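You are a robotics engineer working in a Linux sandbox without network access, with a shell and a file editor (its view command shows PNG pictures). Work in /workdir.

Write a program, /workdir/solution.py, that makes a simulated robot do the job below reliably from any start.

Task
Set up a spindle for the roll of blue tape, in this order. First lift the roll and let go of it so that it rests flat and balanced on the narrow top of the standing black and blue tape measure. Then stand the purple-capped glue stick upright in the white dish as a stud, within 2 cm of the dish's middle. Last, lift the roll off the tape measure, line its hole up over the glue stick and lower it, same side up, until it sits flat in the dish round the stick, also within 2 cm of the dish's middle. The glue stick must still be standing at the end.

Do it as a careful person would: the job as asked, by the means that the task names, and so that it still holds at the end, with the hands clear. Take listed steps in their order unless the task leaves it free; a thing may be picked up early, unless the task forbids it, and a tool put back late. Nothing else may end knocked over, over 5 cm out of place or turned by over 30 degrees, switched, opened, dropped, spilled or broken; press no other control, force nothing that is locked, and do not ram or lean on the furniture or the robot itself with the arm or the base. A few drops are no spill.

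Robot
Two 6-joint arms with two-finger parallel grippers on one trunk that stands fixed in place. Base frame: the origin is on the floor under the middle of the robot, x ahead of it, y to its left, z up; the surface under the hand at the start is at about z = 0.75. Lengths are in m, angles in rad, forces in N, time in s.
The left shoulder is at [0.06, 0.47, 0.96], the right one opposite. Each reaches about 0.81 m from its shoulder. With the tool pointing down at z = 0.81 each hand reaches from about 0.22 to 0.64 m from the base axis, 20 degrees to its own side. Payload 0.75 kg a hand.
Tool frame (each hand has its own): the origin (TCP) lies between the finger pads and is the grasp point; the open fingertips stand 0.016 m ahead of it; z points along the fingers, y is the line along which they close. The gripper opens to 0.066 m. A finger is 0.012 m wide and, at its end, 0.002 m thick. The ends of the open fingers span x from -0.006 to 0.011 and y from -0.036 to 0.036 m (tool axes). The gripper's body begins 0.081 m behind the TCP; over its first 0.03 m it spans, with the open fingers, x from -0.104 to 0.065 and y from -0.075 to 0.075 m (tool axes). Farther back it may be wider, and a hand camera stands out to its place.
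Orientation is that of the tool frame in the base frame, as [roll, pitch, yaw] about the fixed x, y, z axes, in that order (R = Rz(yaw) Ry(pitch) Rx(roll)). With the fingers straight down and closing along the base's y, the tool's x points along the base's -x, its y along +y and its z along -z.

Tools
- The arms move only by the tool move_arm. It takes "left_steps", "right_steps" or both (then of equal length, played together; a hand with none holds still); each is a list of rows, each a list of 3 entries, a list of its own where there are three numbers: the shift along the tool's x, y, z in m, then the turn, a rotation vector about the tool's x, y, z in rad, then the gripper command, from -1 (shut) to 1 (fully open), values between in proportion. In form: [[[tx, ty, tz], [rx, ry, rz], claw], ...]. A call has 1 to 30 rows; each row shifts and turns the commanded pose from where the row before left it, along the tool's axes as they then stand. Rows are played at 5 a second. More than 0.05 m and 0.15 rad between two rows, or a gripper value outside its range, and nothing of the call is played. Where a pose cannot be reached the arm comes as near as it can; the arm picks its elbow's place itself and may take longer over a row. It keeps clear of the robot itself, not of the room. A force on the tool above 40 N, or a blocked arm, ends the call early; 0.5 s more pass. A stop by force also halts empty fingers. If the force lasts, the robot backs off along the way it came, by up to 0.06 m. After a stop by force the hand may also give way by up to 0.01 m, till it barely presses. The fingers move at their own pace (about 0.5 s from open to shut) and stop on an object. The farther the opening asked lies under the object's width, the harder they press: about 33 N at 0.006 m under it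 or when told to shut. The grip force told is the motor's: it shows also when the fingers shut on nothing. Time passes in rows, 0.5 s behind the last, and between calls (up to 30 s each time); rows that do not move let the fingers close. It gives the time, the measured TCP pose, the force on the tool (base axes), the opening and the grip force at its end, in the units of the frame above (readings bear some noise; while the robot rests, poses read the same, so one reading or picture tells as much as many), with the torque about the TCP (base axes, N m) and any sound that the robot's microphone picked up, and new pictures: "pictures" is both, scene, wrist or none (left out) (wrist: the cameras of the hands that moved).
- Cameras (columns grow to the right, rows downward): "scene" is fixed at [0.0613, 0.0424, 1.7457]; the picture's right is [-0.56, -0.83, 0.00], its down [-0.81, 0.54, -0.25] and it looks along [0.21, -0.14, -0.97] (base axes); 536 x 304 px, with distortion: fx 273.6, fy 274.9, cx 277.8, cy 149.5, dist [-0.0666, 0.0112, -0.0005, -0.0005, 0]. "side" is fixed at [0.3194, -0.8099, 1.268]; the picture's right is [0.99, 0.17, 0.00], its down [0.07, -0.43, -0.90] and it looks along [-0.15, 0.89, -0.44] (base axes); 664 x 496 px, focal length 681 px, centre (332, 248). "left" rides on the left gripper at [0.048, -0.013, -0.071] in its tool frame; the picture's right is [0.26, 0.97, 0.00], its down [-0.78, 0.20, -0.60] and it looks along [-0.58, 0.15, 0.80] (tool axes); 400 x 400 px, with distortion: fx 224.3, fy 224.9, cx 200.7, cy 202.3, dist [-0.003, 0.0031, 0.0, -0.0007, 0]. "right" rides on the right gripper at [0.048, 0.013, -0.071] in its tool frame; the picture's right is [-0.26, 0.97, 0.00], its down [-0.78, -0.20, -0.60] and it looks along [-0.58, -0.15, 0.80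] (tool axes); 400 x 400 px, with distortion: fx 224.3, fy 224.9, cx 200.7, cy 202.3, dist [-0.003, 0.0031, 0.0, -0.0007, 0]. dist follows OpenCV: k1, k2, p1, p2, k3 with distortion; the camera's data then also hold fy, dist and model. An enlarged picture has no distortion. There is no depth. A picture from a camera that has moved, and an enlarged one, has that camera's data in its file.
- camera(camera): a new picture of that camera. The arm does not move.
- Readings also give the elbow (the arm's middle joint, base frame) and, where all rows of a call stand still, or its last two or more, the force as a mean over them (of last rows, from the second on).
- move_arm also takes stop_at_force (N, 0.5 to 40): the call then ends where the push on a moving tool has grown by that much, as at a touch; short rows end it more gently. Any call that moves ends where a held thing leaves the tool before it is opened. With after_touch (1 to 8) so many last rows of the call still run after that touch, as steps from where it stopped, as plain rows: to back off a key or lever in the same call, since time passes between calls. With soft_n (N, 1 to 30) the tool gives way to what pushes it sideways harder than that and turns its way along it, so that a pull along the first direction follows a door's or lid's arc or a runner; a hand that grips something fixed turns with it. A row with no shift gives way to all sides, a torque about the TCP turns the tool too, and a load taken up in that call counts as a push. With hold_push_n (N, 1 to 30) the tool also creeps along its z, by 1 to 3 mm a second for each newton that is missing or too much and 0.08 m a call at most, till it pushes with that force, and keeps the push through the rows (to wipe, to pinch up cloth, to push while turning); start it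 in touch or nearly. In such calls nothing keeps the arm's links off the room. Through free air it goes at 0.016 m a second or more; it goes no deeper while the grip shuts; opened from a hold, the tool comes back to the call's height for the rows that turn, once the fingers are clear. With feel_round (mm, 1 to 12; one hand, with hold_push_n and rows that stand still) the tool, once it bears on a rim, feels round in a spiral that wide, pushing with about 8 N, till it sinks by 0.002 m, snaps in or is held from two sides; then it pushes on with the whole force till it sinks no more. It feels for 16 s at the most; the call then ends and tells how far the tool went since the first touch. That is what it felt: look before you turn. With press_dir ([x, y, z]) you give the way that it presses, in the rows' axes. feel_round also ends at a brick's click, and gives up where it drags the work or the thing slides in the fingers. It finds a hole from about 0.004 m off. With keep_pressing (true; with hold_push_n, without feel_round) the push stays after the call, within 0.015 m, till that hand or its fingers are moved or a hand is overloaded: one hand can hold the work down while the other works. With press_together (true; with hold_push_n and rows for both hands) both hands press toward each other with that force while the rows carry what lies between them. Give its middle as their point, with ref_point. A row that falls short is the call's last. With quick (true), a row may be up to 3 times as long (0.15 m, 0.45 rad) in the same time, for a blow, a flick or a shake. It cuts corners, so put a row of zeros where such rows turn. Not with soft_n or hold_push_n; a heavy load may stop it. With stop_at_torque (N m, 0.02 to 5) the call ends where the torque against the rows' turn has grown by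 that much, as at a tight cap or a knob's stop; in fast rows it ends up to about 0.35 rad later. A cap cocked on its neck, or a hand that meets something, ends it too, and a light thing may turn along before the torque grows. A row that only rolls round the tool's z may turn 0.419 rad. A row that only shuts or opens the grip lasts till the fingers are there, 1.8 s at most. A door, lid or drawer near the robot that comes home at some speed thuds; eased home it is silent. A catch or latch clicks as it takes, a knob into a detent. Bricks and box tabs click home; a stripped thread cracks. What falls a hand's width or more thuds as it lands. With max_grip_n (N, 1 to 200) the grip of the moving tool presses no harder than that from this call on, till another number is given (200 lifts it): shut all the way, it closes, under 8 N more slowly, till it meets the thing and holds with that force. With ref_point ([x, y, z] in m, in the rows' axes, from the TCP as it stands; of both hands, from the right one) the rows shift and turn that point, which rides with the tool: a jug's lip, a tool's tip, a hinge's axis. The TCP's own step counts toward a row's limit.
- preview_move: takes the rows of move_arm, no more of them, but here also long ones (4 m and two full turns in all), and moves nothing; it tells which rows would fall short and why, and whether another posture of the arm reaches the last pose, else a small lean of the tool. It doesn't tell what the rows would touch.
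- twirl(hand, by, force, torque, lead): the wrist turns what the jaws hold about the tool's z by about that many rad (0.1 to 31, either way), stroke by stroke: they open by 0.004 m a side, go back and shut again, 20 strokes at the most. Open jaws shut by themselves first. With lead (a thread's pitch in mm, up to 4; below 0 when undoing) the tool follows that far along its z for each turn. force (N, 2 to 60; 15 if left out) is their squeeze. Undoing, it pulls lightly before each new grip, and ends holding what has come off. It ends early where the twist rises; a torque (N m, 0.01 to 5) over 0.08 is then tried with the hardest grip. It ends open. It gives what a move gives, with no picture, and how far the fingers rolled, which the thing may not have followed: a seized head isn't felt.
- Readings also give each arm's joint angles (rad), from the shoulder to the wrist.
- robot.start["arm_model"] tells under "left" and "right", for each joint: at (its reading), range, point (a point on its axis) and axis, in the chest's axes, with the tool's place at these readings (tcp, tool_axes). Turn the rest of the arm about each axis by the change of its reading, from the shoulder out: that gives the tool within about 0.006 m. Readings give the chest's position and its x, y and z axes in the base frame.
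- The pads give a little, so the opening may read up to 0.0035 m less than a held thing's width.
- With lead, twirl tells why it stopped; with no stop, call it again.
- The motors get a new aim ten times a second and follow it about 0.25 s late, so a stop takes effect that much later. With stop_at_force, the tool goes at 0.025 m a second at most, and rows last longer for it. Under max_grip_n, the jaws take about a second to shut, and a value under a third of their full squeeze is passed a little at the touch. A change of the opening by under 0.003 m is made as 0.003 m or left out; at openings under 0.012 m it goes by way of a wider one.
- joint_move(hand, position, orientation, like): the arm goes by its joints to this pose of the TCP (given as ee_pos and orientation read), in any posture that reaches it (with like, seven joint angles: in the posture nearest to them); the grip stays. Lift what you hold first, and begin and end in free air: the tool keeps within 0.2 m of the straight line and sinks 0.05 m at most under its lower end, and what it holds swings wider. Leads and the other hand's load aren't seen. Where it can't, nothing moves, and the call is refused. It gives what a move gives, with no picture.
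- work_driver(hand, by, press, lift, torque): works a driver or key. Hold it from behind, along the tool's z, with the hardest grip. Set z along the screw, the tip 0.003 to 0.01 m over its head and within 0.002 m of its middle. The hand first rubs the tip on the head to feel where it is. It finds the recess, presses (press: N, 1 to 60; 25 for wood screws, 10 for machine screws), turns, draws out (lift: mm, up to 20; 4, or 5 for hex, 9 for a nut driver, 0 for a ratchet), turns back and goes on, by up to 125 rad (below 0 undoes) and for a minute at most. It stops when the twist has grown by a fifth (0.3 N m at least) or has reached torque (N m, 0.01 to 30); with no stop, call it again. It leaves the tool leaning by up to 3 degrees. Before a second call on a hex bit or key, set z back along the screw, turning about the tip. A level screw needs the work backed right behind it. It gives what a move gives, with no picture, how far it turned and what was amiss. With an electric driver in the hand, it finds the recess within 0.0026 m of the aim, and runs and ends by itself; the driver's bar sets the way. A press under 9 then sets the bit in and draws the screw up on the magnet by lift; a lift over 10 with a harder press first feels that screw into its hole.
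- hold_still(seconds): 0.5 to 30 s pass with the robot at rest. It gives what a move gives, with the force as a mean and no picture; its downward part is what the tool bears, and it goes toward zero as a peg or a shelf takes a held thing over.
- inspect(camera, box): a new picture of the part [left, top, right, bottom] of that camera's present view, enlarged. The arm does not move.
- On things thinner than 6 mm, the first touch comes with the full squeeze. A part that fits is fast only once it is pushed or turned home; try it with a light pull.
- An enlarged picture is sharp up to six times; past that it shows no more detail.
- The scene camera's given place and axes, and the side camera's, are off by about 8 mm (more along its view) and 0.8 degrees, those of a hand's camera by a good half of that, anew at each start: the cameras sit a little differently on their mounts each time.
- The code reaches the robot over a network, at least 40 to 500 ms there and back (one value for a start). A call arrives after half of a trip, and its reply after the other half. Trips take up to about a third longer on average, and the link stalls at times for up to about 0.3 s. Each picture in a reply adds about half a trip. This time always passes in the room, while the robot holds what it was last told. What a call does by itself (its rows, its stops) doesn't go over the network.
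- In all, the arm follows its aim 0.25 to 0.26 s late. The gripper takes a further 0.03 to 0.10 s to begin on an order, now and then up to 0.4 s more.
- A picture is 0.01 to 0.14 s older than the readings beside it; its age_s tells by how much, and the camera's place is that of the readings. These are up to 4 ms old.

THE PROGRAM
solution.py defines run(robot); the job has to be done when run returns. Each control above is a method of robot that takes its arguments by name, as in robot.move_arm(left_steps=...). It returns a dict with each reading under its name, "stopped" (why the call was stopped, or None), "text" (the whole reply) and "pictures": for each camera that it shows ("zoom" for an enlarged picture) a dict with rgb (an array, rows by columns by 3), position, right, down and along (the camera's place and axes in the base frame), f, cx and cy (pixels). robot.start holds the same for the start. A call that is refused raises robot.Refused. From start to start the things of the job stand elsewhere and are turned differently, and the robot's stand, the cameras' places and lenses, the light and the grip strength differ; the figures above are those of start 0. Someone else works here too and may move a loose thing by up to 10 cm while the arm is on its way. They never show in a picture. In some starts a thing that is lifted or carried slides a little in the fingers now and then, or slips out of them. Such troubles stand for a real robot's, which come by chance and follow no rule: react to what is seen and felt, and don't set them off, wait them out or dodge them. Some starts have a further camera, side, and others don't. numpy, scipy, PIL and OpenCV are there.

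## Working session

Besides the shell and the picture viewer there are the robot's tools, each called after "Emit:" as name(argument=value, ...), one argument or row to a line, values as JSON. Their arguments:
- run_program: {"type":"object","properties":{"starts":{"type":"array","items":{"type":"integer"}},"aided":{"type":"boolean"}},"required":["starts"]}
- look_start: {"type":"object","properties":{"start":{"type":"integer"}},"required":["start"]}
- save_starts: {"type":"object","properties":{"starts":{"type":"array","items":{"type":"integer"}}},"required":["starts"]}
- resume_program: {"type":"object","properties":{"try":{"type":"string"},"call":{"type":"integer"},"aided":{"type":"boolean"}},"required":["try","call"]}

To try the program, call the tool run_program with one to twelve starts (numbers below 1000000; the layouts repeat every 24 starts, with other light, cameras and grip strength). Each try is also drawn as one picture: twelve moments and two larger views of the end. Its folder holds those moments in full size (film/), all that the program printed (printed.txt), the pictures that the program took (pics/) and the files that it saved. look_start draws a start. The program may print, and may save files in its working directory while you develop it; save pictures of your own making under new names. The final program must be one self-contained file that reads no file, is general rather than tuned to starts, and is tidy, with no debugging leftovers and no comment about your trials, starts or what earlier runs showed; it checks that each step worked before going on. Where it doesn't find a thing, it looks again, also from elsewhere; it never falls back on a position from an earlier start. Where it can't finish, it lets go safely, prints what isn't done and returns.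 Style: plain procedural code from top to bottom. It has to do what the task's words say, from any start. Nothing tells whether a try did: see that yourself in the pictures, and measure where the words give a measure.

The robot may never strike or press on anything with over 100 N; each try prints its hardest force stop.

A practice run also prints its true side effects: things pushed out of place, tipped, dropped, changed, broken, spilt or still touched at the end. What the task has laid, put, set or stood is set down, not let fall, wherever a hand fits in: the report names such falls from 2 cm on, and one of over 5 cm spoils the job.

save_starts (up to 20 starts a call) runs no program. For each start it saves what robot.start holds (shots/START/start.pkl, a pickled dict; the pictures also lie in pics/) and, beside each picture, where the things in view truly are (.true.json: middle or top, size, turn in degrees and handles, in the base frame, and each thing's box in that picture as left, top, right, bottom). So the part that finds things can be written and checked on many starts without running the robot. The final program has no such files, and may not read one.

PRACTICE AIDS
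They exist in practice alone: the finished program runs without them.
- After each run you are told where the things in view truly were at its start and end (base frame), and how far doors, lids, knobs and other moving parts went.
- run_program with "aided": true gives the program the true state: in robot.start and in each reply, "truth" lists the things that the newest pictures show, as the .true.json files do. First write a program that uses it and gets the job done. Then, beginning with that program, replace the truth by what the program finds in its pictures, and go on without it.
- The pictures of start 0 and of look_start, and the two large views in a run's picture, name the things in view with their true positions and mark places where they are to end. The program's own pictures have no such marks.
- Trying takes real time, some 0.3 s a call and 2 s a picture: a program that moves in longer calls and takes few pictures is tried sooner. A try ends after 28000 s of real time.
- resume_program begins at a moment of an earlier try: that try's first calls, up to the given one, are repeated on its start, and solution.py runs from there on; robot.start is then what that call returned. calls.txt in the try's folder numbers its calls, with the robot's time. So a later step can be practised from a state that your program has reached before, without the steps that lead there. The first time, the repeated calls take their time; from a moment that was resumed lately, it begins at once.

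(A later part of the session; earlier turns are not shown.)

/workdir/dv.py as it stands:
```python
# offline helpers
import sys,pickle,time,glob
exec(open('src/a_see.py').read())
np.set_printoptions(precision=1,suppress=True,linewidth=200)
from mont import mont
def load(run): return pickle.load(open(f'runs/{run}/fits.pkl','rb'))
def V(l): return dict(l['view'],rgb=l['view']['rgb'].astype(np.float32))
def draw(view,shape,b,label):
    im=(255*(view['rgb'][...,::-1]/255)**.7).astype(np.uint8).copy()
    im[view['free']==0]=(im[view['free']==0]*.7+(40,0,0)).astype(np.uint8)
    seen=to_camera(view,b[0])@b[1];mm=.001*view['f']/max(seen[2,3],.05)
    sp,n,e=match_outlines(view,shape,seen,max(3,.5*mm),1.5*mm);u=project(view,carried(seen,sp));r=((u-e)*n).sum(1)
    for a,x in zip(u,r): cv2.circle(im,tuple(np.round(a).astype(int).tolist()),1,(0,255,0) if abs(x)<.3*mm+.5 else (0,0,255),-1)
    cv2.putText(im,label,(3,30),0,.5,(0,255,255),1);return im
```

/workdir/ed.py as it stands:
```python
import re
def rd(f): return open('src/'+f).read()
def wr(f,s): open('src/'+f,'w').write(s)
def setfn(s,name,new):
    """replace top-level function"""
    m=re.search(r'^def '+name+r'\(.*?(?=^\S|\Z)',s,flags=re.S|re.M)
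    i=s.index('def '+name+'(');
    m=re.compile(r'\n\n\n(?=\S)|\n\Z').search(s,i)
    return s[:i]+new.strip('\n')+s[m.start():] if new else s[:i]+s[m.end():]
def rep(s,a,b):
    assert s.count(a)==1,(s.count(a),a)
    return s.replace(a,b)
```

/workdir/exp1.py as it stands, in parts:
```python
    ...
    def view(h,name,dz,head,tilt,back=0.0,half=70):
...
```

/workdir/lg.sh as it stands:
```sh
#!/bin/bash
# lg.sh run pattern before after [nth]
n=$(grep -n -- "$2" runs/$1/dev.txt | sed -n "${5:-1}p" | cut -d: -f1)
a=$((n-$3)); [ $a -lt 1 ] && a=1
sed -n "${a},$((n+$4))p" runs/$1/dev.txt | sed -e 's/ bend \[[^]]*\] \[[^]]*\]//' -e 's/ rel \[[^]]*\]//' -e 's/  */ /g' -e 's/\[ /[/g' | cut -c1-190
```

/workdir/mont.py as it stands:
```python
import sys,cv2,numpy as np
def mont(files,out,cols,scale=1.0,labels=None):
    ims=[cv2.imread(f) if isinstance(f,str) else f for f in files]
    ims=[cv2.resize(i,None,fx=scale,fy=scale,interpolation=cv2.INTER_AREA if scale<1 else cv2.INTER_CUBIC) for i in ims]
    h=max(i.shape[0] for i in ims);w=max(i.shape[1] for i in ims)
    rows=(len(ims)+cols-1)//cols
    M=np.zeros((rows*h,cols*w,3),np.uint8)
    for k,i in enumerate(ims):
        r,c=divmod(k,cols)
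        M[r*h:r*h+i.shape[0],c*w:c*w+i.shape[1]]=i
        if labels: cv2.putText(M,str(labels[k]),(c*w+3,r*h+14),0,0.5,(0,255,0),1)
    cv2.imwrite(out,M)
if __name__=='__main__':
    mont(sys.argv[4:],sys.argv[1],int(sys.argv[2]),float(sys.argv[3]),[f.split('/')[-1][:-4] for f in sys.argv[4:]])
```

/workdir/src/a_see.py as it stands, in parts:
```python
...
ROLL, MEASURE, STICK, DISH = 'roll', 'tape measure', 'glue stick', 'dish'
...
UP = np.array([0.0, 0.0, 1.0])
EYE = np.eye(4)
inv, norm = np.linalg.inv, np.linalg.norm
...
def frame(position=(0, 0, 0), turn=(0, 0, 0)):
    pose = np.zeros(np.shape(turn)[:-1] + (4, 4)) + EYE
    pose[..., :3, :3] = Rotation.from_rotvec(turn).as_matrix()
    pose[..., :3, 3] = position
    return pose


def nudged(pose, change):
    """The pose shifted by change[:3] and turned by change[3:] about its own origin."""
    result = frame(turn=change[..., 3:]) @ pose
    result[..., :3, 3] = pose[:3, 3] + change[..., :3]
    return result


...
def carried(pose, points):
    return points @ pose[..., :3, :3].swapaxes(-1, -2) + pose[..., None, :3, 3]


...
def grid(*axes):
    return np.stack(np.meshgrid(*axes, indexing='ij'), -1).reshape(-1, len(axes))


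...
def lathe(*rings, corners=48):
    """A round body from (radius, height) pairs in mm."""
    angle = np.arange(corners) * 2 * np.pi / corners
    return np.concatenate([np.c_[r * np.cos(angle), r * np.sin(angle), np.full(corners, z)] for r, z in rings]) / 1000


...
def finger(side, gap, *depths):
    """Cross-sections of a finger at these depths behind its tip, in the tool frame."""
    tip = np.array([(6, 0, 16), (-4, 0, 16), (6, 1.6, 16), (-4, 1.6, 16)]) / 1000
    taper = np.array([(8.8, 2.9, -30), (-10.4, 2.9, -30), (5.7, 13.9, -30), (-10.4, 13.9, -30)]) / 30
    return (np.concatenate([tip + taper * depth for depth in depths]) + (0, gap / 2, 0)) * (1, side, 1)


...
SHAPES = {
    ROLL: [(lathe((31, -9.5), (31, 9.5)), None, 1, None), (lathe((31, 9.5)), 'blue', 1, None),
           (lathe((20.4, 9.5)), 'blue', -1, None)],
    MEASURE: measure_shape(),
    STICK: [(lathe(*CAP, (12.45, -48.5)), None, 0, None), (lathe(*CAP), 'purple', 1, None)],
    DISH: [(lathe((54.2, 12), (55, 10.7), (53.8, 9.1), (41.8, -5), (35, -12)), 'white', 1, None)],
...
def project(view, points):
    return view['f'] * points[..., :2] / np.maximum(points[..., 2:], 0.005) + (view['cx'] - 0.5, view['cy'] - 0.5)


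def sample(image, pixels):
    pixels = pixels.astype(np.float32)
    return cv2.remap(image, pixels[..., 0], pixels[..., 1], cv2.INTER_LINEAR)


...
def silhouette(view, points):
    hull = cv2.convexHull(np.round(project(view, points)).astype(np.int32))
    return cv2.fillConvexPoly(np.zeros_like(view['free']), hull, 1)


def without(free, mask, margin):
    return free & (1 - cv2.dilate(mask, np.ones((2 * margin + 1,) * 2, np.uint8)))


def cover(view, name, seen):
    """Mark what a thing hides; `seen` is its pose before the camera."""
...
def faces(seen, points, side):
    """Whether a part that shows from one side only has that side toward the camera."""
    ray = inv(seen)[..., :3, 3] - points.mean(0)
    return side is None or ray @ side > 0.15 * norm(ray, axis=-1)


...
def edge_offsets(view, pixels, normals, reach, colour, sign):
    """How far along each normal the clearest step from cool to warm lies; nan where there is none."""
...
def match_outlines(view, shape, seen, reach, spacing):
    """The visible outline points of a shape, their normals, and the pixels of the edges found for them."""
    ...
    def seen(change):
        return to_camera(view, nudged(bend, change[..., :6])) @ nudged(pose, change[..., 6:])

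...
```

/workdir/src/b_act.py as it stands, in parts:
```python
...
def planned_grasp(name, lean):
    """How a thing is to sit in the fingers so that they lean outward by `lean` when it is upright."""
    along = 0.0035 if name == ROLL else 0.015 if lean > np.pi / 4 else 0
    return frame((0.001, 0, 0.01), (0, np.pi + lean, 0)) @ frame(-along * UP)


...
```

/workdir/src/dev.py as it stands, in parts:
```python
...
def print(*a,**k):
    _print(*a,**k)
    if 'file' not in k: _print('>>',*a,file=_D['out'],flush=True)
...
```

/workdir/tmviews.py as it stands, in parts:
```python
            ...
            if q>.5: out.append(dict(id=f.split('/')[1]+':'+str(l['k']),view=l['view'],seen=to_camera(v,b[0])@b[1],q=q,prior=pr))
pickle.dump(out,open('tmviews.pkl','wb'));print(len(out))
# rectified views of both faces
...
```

View /workdir/v/a.png

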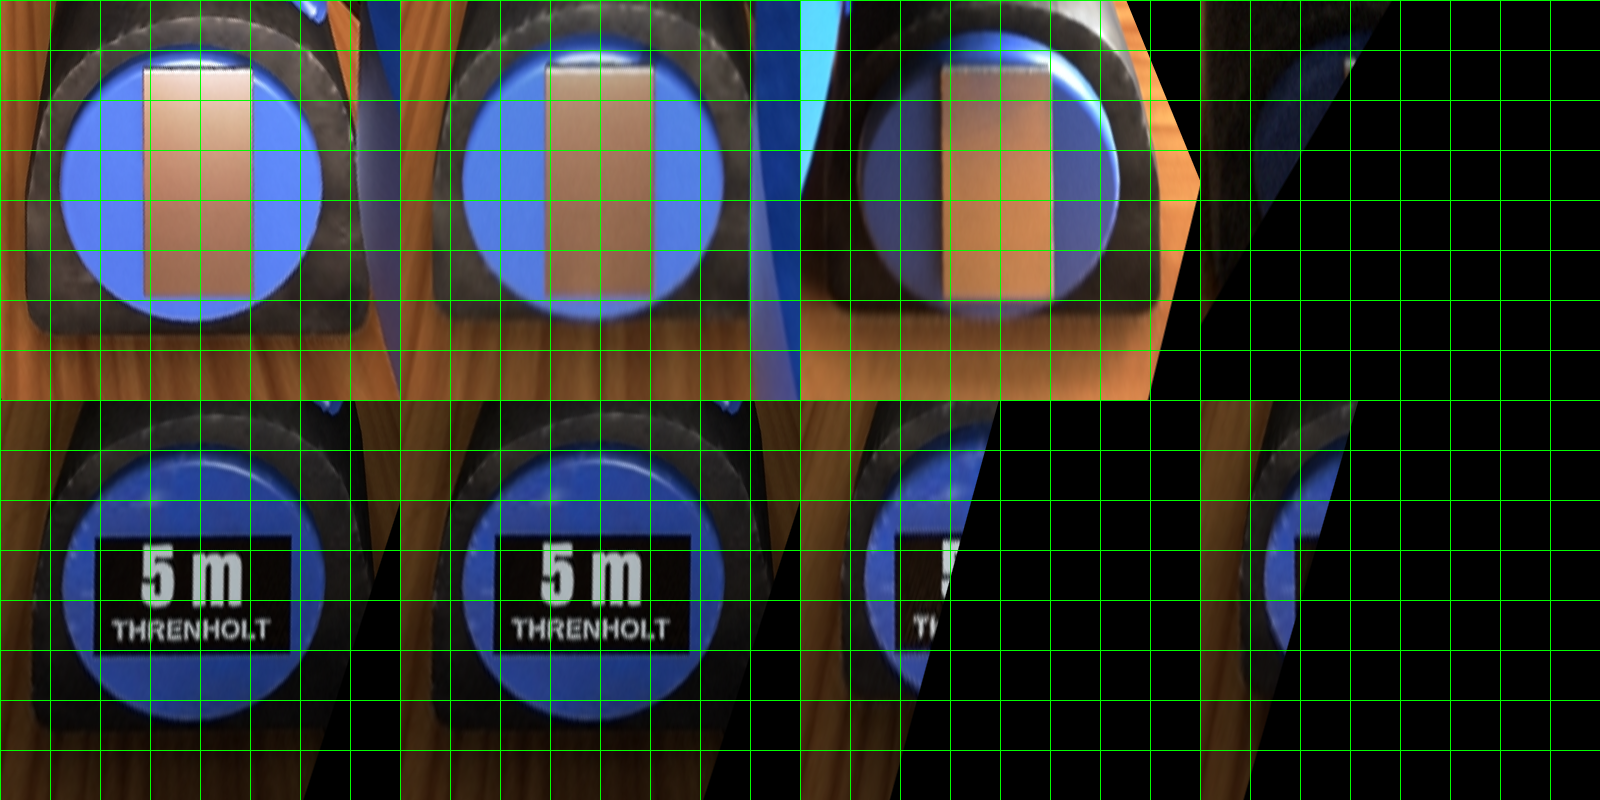

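```bash
cd /workdir; cat > tmba.py <<'E'
exec(open('dv.py').read())
out=pickle.load(open('tmviews.pkl','rb'))
P0=dict(r0=35.5,r1=34.4,r2=35,r3=33.9,r4=32.6,r5=31.4,r6=31.2,r7=32.7,r8=33,r9=32.8,r10=35.7,
 ax=-35.1,az=-28.7,bx=-33.3,cx=32.7,dx=35.9,dz=-25.7,hw=15.3,bev=1.0,bev2=1.0,dcx=-1.9,dcz=0,rb=26.7,rt=26.1,yt=18.4,
 sx=21.4,sz=26.3,sa=.68,sl=9.2,sw=7.1,sl2=8.7,sw2=8.,sh=2.6,cy=20.)
K=list(P0)
def shape(x):
    p=dict(zip(K,x))
    angle = np.arange(0, 201, 10)
    radius = np.interp(angle, range(0, 201, 20), [p[f'r{i}'] for i in range(11)])
    arch = np.c_[radius * np.cos(np.radians(angle)) - 1.7, radius * np.sin(np.radians(angle))]
    profile = np.r_[arch, [(p['ax'], p['az']), (p['bx'], -33), (p['cx'], -33), (p['dx'], p['dz'])]]
    case = np.concatenate([np.insert(profile*s, 1, sg*y, axis=1) for sg in (-1,1) for y,s in ((p['hw'],1-p['bev']/33),(p['hw']-p['bev2'],1))]) / 1000
    sh = [(case, 'dark', 1, None)]
    for side in (-1, 1):
        disc = carried(frame((p['dcx']/1000, 0, p['dcz']/1000), (-side * np.pi / 2, 0, 0)), lathe((p['rb'], p['hw']), (p['rt'], p['yt'])))
        sh.append((disc, None, 1, np.array([0, side, 0])))
    sh.append((grid([-11.3,10.5],[18,p['cy']],[-19.5,26.5])/1000,None,0,None))
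    oval = 1000 * lathe((1, 0), corners=24)
    oval = np.sign(oval) * abs(oval) ** 0.7
    slider = np.r_[oval * (p['sl'], p['sw'], 0), oval * (p['sl2'], p['sw2'], 0) + p['sh'] * UP] / 1000
    shoulder = frame((p['sx']/1000, 0, p['sz']/1000), (0, p['sa'], 0))
    return sh + [(carried(shoulder, slider), 'blue', 1, shoulder[:3, 2])]
def match(view,sh,seen,reach,spacing):
    free=view['free'];core=silhouette(view,carried(seen,sh[0][0]));res=[]
    off=np.cumsum([0]+[len(p[0]) for p in sh])
    for pi in range(len(sh)-1,-1,-1):
        points,colour,sign,side=sh[pi]
        if sign:
            shown = free if faces(seen, points, side) else without(free, core, 1)
            pixels = project(view, carried(seen, points))
            hull = cv2.convexHull(pixels.astype(np.float32), returnPoints=False)[:, 0];hull = np.r_[hull, hull[0]]
            sides = np.diff(pixels[hull], axis=0);length = norm(sides, axis=1) + 1e-9;way = np.r_[0, np.cumsum(length)]
            spots = np.linspace(0, way[-1], int(np.clip(way[-1] / spacing, 12, 300)), endpoint=False)
            i = np.searchsorted(way, spots, 'right') - 1;share = ((spots - way[i]) / length[i])[:, None]
            S=points[hull[i]] * (1 - share) + points[hull[i + 1]] * share;n=sides[i, ::-1] * (1, -1) / length[i, None]
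            u=project(view,carried(seen,S));e=u+n*edge_offsets(view,u,n,reach,colour,sign)[:,None]
            res.append(np.c_[hull[i]+off[pi],hull[i+1]+off[pi],share,n,e][sample(shown,u[None])[0]>0])
        if not (sign==0 and inv(seen)[1,3]<0.0): free = without(free, silhouette(view, carried(seen, points)), 2)
    return np.concatenate(res)
x=np.array([P0[k] for k in K],float);x0=x.copy();sig=np.array([.1 if k=='sa' else 1.5 for k in K])
for o in out: o['v']=V(o);o['s0']=o['seen'].copy()
for it in range(14):
    sh=shape(x);Vs=np.concatenate([p[0] for p in sh]);dV=np.array([(np.concatenate([p[0] for p in shape(x+1e-3*e)])-Vs)/1e-3 for e in np.eye(len(x))])
    H=np.diag(1/sig**2)*8;g=(x-x0)/sig**2*8;st=[];qs=[]
    for o in out:
        v=o['v'];seen=o['seen'];mm=.001*v['f']/seen[2,3];wd=max(3,(2 if it<5 else 1)*mm)
        m=match(v,sh,seen,wd,1.5*mm);nv=len(m);m=m[~np.isnan(m[:,5])];a,b=m[:,0].astype(int),m[:,1].astype(int);s=m[:,2:3];n=m[:,3:5];e=m[:,5:7]
        f=lambda T,W:((project(v,carried(T,W[a]*(1-s)+W[b]*s))-e)*n).sum(1)/mm
        r=f(seen,Vs);Jp=np.array([(f(nudged(seen,1e-6*d),Vs)-r)/1e-6 for d in np.eye(6)]).T;Js=np.array([(f(seen,Vs+1e-3*d)-r)/1e-3 for d in dV]).T
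        w=1/(1+(r/(.6 if it<5 else .3))**2)
        dp=np.r_[(seen-o['s0'])[:3,3],Rotation.from_matrix(seen[:3,:3]@o['s0'][:3,:3].T).as_rotvec()];Pi=np.diag(1/np.r_[[.003]*3,[.02]*3]**2)
        A=Jp.T*w@Jp+Pi;B=Jp.T*w@Js;gp=Jp.T@(w*r)+Pi@dp;Ai=inv(A)
        H+=Js.T*w@Js-B.T@Ai@B;g+=Js.T@(w*r)-B.T@Ai@gp;st.append((Ai,B,gp));qs.append((abs(r)<.3+.5/mm).sum()/max(nv,35))
    dx=-np.linalg.solve(H,g);x+=dx
    for o,(Ai,B,gp) in zip(out,st): o['seen']=nudged(o['seen'],-Ai@(gp+B@dx))
    print(it,np.mean(qs).round(3),np.min(qs).round(2),flush=True)
print({k:round(float(a),2) for k,a in zip(K,x)})
i=np.argsort(qs)[[0,1,2,3,10,20,30,40,50,60,70,77]]
mont([draw(dict(out[j]['v'],base=EYE,mount=EYE),shape(x),(EYE,out[j]['seen']),f"{out[j]['id']} {qs[j]:.2f}") for j in i],'v/a.png',4,1.2)
E
time python3 tmba.py
```

```text
0 0.635 0.31
1 0.762 0.4
2 0.783 0.37
3 0.788 0.34
4 0.786 0.34
5 0.809 0.37
6 0.803 0.29
7 0.802 0.34
8 0.802 0.4
9 0.803 0.31
10 0.806 0.46
11 0.805 0.37
12 0.806 0.43
13 0.806 0.4
{'r0': 36.02, 'r1': 34.7, 'r2': 35.76, 'r3': 34.36, 'r4': 32.72, 'r5': 31.42, 'r6': 31.56, 'r7': 32.82, 'r8': 32.97, 'r9': 32.7, 'r10': 36.43, 'ax': -35.77, 'az': -28.87, 'bx': -33.24, 'cx': 32.58, 'dx': 35.92, 'dz': -25.17, 'hw': 15.64, 'bev': 1.25, 'bev2': 2.24, 'dcx': -1.75, 'dcz': 0.81, 'rb': 26.37, 'rt': 25.86, 'yt': 18.73, 'sx': 21.15, 'sz': 26.09, 'sa': 0.63, 'sl': 9.39, 'sw': 7.2, 'sl2': 8.54, 'sw2': 7.98, 'sh': 2.51, 'cy': 20.0}
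real	0m5.693s
user	0m5.647s
sys	0m0.224s
```

View /workdir/v/a.png

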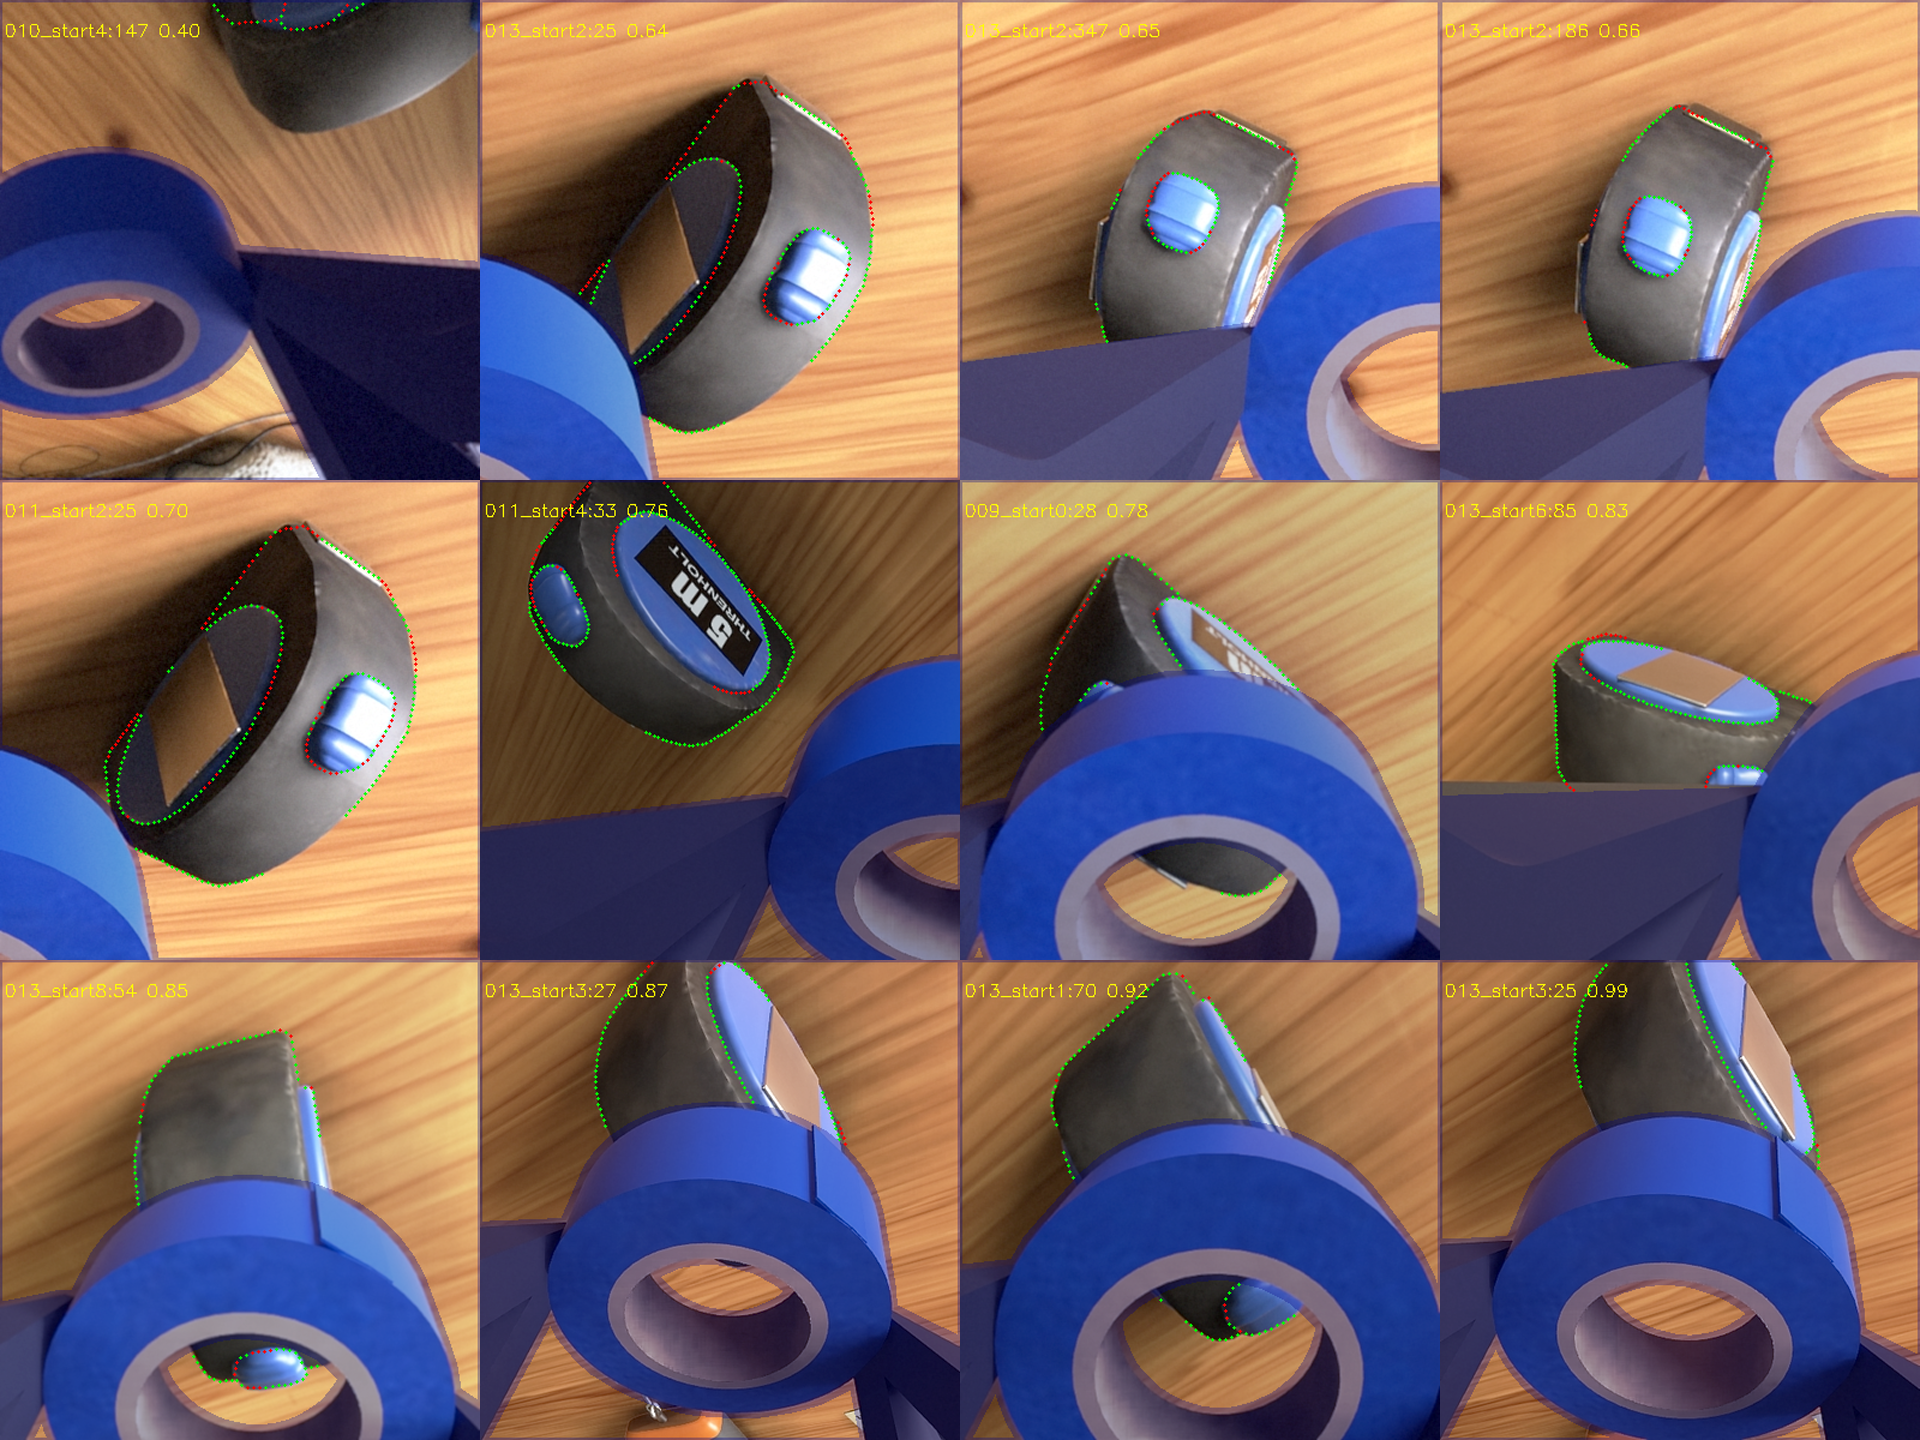

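```bash
cd /workdir; cat > e1.py <<'E'
exec(open('ed.py').read())
s=rd('a_see.py')
s=setfn(s,'measure_shape','''
def measure_shape():
    """The tape measure: an arched case, a blue disc on each side, a belt clip and a blue slider on its +x shoulder."""
    angle = np.arange(0, 201, 10)
    radius = np.interp(angle, range(0, 201, 20), [36, 34.7, 35.8, 34.4, 32.7, 31.4, 31.6, 32.8, 33, 32.7, 36.4])
    arch = np.c_[radius * np.cos(np.radians(angle)) - 1.7, radius * np.sin(np.radians(angle))]
    profile = np.r_[arch, [(-35.8, -28.9), (-33.2, -33), (32.6, -33), (35.9, -25.2)]]
    layers = ((0.962, -15.6), (1, -13.4), (1, 13.4), (0.962, 15.6))
    shape = [(np.concatenate([np.insert(size * profile, 1, y, axis=1) for size, y in layers]) / 1000, 'dark', 1, None)]
    for side in (-1, 1):
        disc = carried(frame((-0.0018, 0, 0.0008), (-side * np.pi / 2, 0, 0)), lathe((26.4, 15.6), (25.9, 18.7)))
        shape.append((disc, None, 1, np.array([0, side, 0])))
    shape.append((grid((-11.3, 10.5), (18, 20), (-19.5, 26.5)) / 1000, None, 0, None))
    oval = 1000 * lathe((1, 0), corners=24)
    oval = np.sign(oval) * abs(oval) ** 0.7
    slider = np.r_[oval * (9.4, 7.2, 0), oval * (8.5, 8, 0) + 2.5 * UP] / 1000
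    shoulder = frame((0.0212, 0, 0.0261), (0, 0.63, 0))
    return shape + [(carried(shoulder, slider), 'blue', 1, shoulder[:3, 2])]
''')
wr('a_see.py',s)
E
python3 e1.py; cat > t8.py <<'E'
exec(open('dv.py').read());exec(open('src/b_act.py').read())
L=load('013_start1');l=L[19];mount=l['view']['mount'];print(mount*1000)
ims=[]
for name,gap in ((ROLL,.061),(STICK,.024)):
  for lean in (0,12,25):
    v=dict(f=224.3,cx=200.7,cy=202.3,free=np.pad(np.ones((396,396),np.uint8),2),mount=mount)
    for side in (-1,1): v['free']=without(v['free'],silhouette(v,carried(inv(mount),finger(side,gap,0,.06))),4)
    cover(v,name,inv(mount)@planned_grasp(name,np.radians(lean)))
    d=cv2.distanceTransform(v['free'],cv2.DIST_L2,5)
    for a,b in ((0,200),(200,400)):
        i,j=np.unravel_index(d[:200,a:b].argmax(),(200,200));print(name,lean,round((j+a-200)/224,2),round((i-202)/224,2),round(float(d[i,j+a])/224,2))
    ims.append(cv2.cvtColor((v['free']*60+d*2).clip(0,255).astype(np.uint8),cv2.COLOR_GRAY2BGR))
mont(ims,'v/a.png',3,.6)
E
python3 t8.py
```

```text
[[ 256.5 -774.8 -577.8   42.6]
 [ 966.6  207.   151.4  -12.7]
 [   2.3 -597.3  802.   -64. ]
 [   0.     0.     0.  1000. ]]
roll 0 -0.58 -0.59 0.31
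roll 0 0.58 -0.59 0.3
roll 12 -0.58 -0.59 0.31
roll 12 0.59 -0.6 0.29
roll 25 -0.58 -0.59 0.31
roll 25 0.59 -0.61 0.29
glue stick 0 -0.52 -0.53 0.37
glue stick 0 0.5 -0.51 0.39
glue stick 12 -0.52 -0.53 0.37
glue stick 12 0.51 -0.53 0.37
glue stick 25 -0.52 -0.53 0.37
glue stick 25 0.54 -0.55 0.34
```

```bash
cd /workdir; cat > t8.py <<'E'
exec(open('dv.py').read());exec(open('src/b_act.py').read())
L=load('013_start1');l=L[19];mount=l['view']['mount']
for base,entry in ((STICK,.097),(MEASURE,.002)):
  for lean in (0,5,8,10,12,15,20,25,30):
    row=[]
    for h in (.05,.035,.022,.012,.006):
        v=dict(f=450,cx=400,cy=400,free=np.pad(np.ones((796,796),np.uint8),2),mount=mount,rgb=np.zeros((800,800,3),np.float32))
        for side in (-1,1): v['free']=without(v['free'],silhouette(v,carried(inv(mount),finger(side,.061,0,.06))),4)
        g=planned_grasp(ROLL,np.radians(lean));cover(v,ROLL,inv(mount)@g)
        z=.0095-.0485 if base==STICK else .0095+.0335
        seen=inv(mount)@g@frame((0,0,-(z+entry+h)));mm=.001*450/seen[2,3]
        row.append(len(match_outlines(v,SHAPES[base],seen,3,1.5*mm)[0]))
    print(base,lean,row)
E
python3 t8.py 2>&1 | grep -v Warn; ./lg.sh 013_start8 "has moved" 8 1 | cut -c1-170; grep 'tape measure' runs/013_start8/dev.txt | head -3 | cut -c1-250
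```

```text
glue stick 0 [0, 17, 25, 31, 35]
glue stick 5 [0, 0, 17, 23, 27]
glue stick 8 [17, 4, 10, 20, 25]
glue stick 10 [23, 13, 1, 17, 22]
glue stick 12 [29, 20, 9, 13, 20]
glue stick 15 [36, 27, 17, 13, 15]
glue stick 20 [49, 39, 28, 21, 20]
glue stick 25 [63, 51, 39, 30, 24]
glue stick 30 [63, 61, 48, 39, 33]
tape measure 0 [91, 99, 99, 90, 70]
tape measure 5 [82, 94, 107, 100, 89]
tape measure 8 [78, 91, 108, 107, 100]
tape measure 10 [84, 87, 102, 110, 105]
tape measure 12 [76, 77, 100, 112, 108]
tape measure 15 [64, 63, 74, 96, 107]
tape measure 20 [52, 55, 60, 67, 76]
tape measure 25 [46, 48, 52, 55, 55]
tape measure 30 [40, 45, 49, 51, 54]
c82 t101 rise l at [421.7 103.3 871.5] err [0.1 0. -0.6] rot [0. 0.2 0.1] gap 60.8 F [-0.8 0.2 -9.8]
c83 t103 rise l at [421.9 102.9 892. ] err [0.6 -0.1 0.5] rot [0.1 0.2 0.1] gap 60.8 F [-1.1 0.5 -8.8]
 fit31 c84 check_grasp roll q=0.97 pose [-1.6 0. 12.8] tilt 175.6 d [-0. -0. 0.] T[84] [420. 101. 880.] tilt 0 yaw -138.0
c85 t105 travel l at [468.2 159.7 904.7] err [3.3 -2.1 4.7] rot [-0.4 -0.6 -0.3] gap 60.8 F [24.2 -0.5 -0.9]
 fit32 c86 check_grasp roll q=0.96 pose [-1.6 0. 12.8] tilt 175.6 d [0. -0. -0.] T[86] [467. 158. 893.] tilt 1 yaw -140.0
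 fit33 c88 search tape measure q=0.72 pose [423.9 194.4 783. ] tilt 0.0 d [-0.6 -0.6 -0.6] T[88] [420. 192. 783.] tilt 1 yaw -12.0
 fit34 c88 search tape measure q=0.33 pose [432.1 206.4 783. ] tilt 0.0 d [0.5 -1.9 0. ] T[88] [420. 192. 783.] tilt 1 yaw -12.0
 fit35 c88 search tape measure q=0.30 pose [450.8 167.9 783. ] tilt 0.0 d [-2.5 2.1 2.2] T[88] [420. 192. 783.] tilt 1 yaw -12.0
>> Trying again: the tape measure has moved.
c90 t112 travel l at [301.7 502. 1029.7] err [1.9 1.8 -0.3] rot [-1.9 -0.8 -0.4] gap 60.8 F [13.1 -0.6 2.1]
  fit11 c18 search tape measure q=0.65 pose [429.8 180.7 783. ] tilt 0.0 rel [  50.7  280.7 1194.5] d [-0.7 -3.7 -3.7] bend [0.1 1.4 4.3] [-0.1  0.   0. ] T[18] [420. 192. 783.] tilt 1 yaw -12.0
  fit12 c18 search tape measure q=0.28 pose [430.6 163.2 783. ] tilt 0.0 rel [  35.8  274.8 1201.1] d [-1.3  1.  -0.1] bend [ 0.2 -0.4 -0. ] [-0.  0. -0.] T[18] [420. 192. 783.] tilt 1 yaw -12.0
  fit13 c18 search tape measure q=0.30 pose [439.1 196.5 783. ] tilt 0.0 rel [  55.2  301.6 1193. ] d [-2.6  1.6 -0.9] bend [-0.2 -0.1  0.7] [ 0.   0.1 -0.1] T[18] [420. 192. 783.] tilt 1 yaw -12.0
```

```bash
cd /workdir; ./lg.sh 013_start8 "roll is not where it was" 12 26 | cut -c1-150
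```

```text
>> roll by left cost 0.52 lean 15
c19 t27 travel l at [408.8 31.8 899.6] err [-2.6 3.9 1.6] rot [0.6 0.1 0.8] gap 66.0 F [-20.2 0.6 -1. ]
 fit14 c21 search roll q=0.96 pose [403.2 40.1 759.5] tilt 0.0 d [1.7 0.8 -0.1] T[21] [399. 38. 759.] tilt 0 yaw -140.0
 fit15 c21 search roll q=0.18 pose [378.7 62.6 826. ] tilt 0.0 d [1.6 -0.2 0.4] T[21] [399. 38. 759.] tilt 0 yaw -140.0
 fit16 c21 search roll q=0.25 pose [379.3 46.6 826. ] tilt 0.1 d [-0.2 -0.6 1.7] T[21] [399. 38. 759.] tilt 0 yaw -140.0
c22 t30 sink l at [404.2 37.9 880.5] err [3.6 -0.1 0.9] rot [0.2 -0.1 -0.3] gap 66.0 F [8.3 -0.1 4.4]
c23 t31 sink l at [401.8 40.7 865. ] err [-0.1 -0.2 4.5] rot [0.2 -0.5 -0.4] gap 66.0 F [5.2 1. 5.8]
c24 t33 sink l at [401.1 40.2 844.7] err [-0.2 -1.1 -0.3] rot [-0.2 0.2 0. ] gap 66.0 F [0.5 0.4 4.6]
c25 t34 sink l at [402.5 40.1 828.8] err [0.8 -0.1 0.4] rot [-0.2 0.3 0.1] gap 66.0 F [4.4 0.2 6.1]
 fit17 c26 follow roll q=0.97 pose [402.4 39.7 759.5] tilt 0.0 d [0.2 -1.3 0.4] T[26] [399. 38. 759.] tilt 0 yaw -140.0
c27 t36 sink l at [402.4 41.2 808.5] err [-0.1 2.5 -0.3] rot [0.1 -0.1 0.1] gap 66.0 F [4.9 0.9 5.7]
 fit18 c28 follow roll q=0.10 pose [402.4 39.5 759.5] tilt 0.0 d [-0.3 0.4 -0.1] T[28] [420. 102. 759.] tilt 0 yaw -138.0
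>> Trying again: the roll is not where it was.
c31 t40 rise l at [401.3 41.8 806.5] err [-0.6 -0.1 -4.5] rot [0. 0.2 0. ] gap 66.0 F [-7.2 0.3 1.7]
c32 t41 rise l at [400.8 42.3 806.1] err [-1.3 -0.1 -4.4] rot [0. 0.3 0. ] gap 66.0 F [10.8 1.2 1.6]
c33 t42 rise l at [400.4 43.1 805.8] err [-2.1 0. -4.3] rot [0. 0.6 -0. ] gap 66.0 F [-6.1 0.5 -2. ]
c34 t43 rise l at [400.2 43.2 806. ] err [-2.3 -0.1 -3.8] rot [0. 0.7 -0. ] gap 66.0 F [-0. 0.8 -3.2]
c35 t44 rise l at [401.3 41.8 806.4] err [-0.6 -0.1 -3.6] rot [0. 0.1 -0. ] gap 66.0 F [11.8 -0.2 -4. ]
c36 t45 rise l at [401.5 41.4 806.7] err [-0.1 -0.2 -3.7] rot [0. -0. 0.] gap 66.0 F [5.9 0. -7.5]
c37 t46 rise l at [400.4 42.6 808.1] err [-1.7 -0.3 -2.6] rot [0. 0.4 -0. ] gap 66.0 F [3. -0.3 -9.1]
c38 t47 rise l at [401.1 42. 811.8] err [-0.8 -0.1 -0.3] rot [0. 0.3 0. ] gap 66.0 F [-1.4 -0.2 -9.7]
c39 t48 rise l at [402.5 40.1 818.8] err [1.5 -0.2 2.2] rot [-0.1 -0.3 -0. ] gap 66.0 F [12.6 -1. -6.3]
c40 t49 rise l at [401.2 41.8 828.9] err [-0.6 -0.1 -1.7] rot [0. -0. 0.] gap 66.0 F [-0.6 0.1 -8.1]
c41 t51 rise l at [400.9 42.2 848.3] err [-1.1 -0.1 -0.6] rot [-0. 0. 0.1] gap 66.0 F [-0.9 -0.3 -9.8]
c42 t52 rise l at [401.9 41.2 868.3] err [0.3 0. -0. ] rot [-0. 0. 0.1] gap 66.0 F [-1.1 0.7 -10.7]
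c43 t54 rise l at [401.9 40.9 889.1] err [0.5 -0.2 0.8] rot [0.1 -0. -0.4] gap 66.0 F [-1.1 -0. -9.1]
c44 t58 travel l at [299.6 498.8 1027.5] err [-0.5 -1.1 -2.5] rot [-2.9 0.1 -0. ] gap 66.0 F [1.8 -0. -9.5]
 fit19 c46 search dish q=0.96 pose [460.8 -121.5 762. ] tilt 0.1 d [0.3 -1.2 -1.1] T[46] [450. -107. 762.] tilt 0 yaw -76.0
 fit20 c46 search dish q=0.95 pose [458.7 -138.1 762. ] tilt 0.1 d [17.7 15.2 -6.3] T[46] [450. -107. 762.] tilt 0 yaw -76.0
 fit21 c46 search dish q=0.96 pose [472.3 -132. 762. ] tilt 0.1 d [21.5 -3.9 -0.7] T[46] [450. -107. 762.] tilt 0 yaw -76.0
 fit22 c47 search glue stick q=0.91 pose [301.5 -196. 798.5] tilt 0.0 d [-1.9 -1. -1.6] T[47] [297. -181. 798.] tilt 0 yaw -98.0
 fit23 c47 search glue stick q=0.91 pose [308.4 -186.4 798.5] tilt 0.0 d [-5.5 -14.9 -1.6] T[47] [297. -181. 798.] tilt 0 yaw -98.0
 fit24 c47 search glue stick q=0.88 pose [292.2 -203.3 798.5] tilt 0.0 d [-2.6 13.5 -1.9] T[47] [297. -181. 798.] tilt 0 yaw -98.0
 fit25 c48 search roll q=0.58 pose [430.3 89.9 825.9] tilt 0.9 d [-0.2 5.1 21.5] T[48] [420. 102. 759.] tilt 0 yaw -138.0
>> roll by left cost 0.17 lean 5
c49 t65 travel l at [429.3 95. 968.5] err [-4.5 3.1 4. ] rot [1.3 -0.1 0.4] gap 66.0 F [-23.3 1. -5.8]
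 fit26 c51 search roll q=0.97 pose [425.2 104.7 759.5] tilt 0.0 d [-0.7 0.1 -1. ] T[51] [420. 102. 759.] tilt 0 yaw -138.0
 fit27 c51 search roll q=0.16 pose [408. 113.4 826. ] tilt 0.2 d [-0.9 -0.1 4.2] T[51] [420. 102. 759.] tilt 0 yaw -138.0
c52 t67 sink l at [425.6 100.3 946.1] err [2.9 -1.3 -2.4] rot [0.2 0.6 -0.6] gap 66.0 F [11. -1.2 4.6]
```

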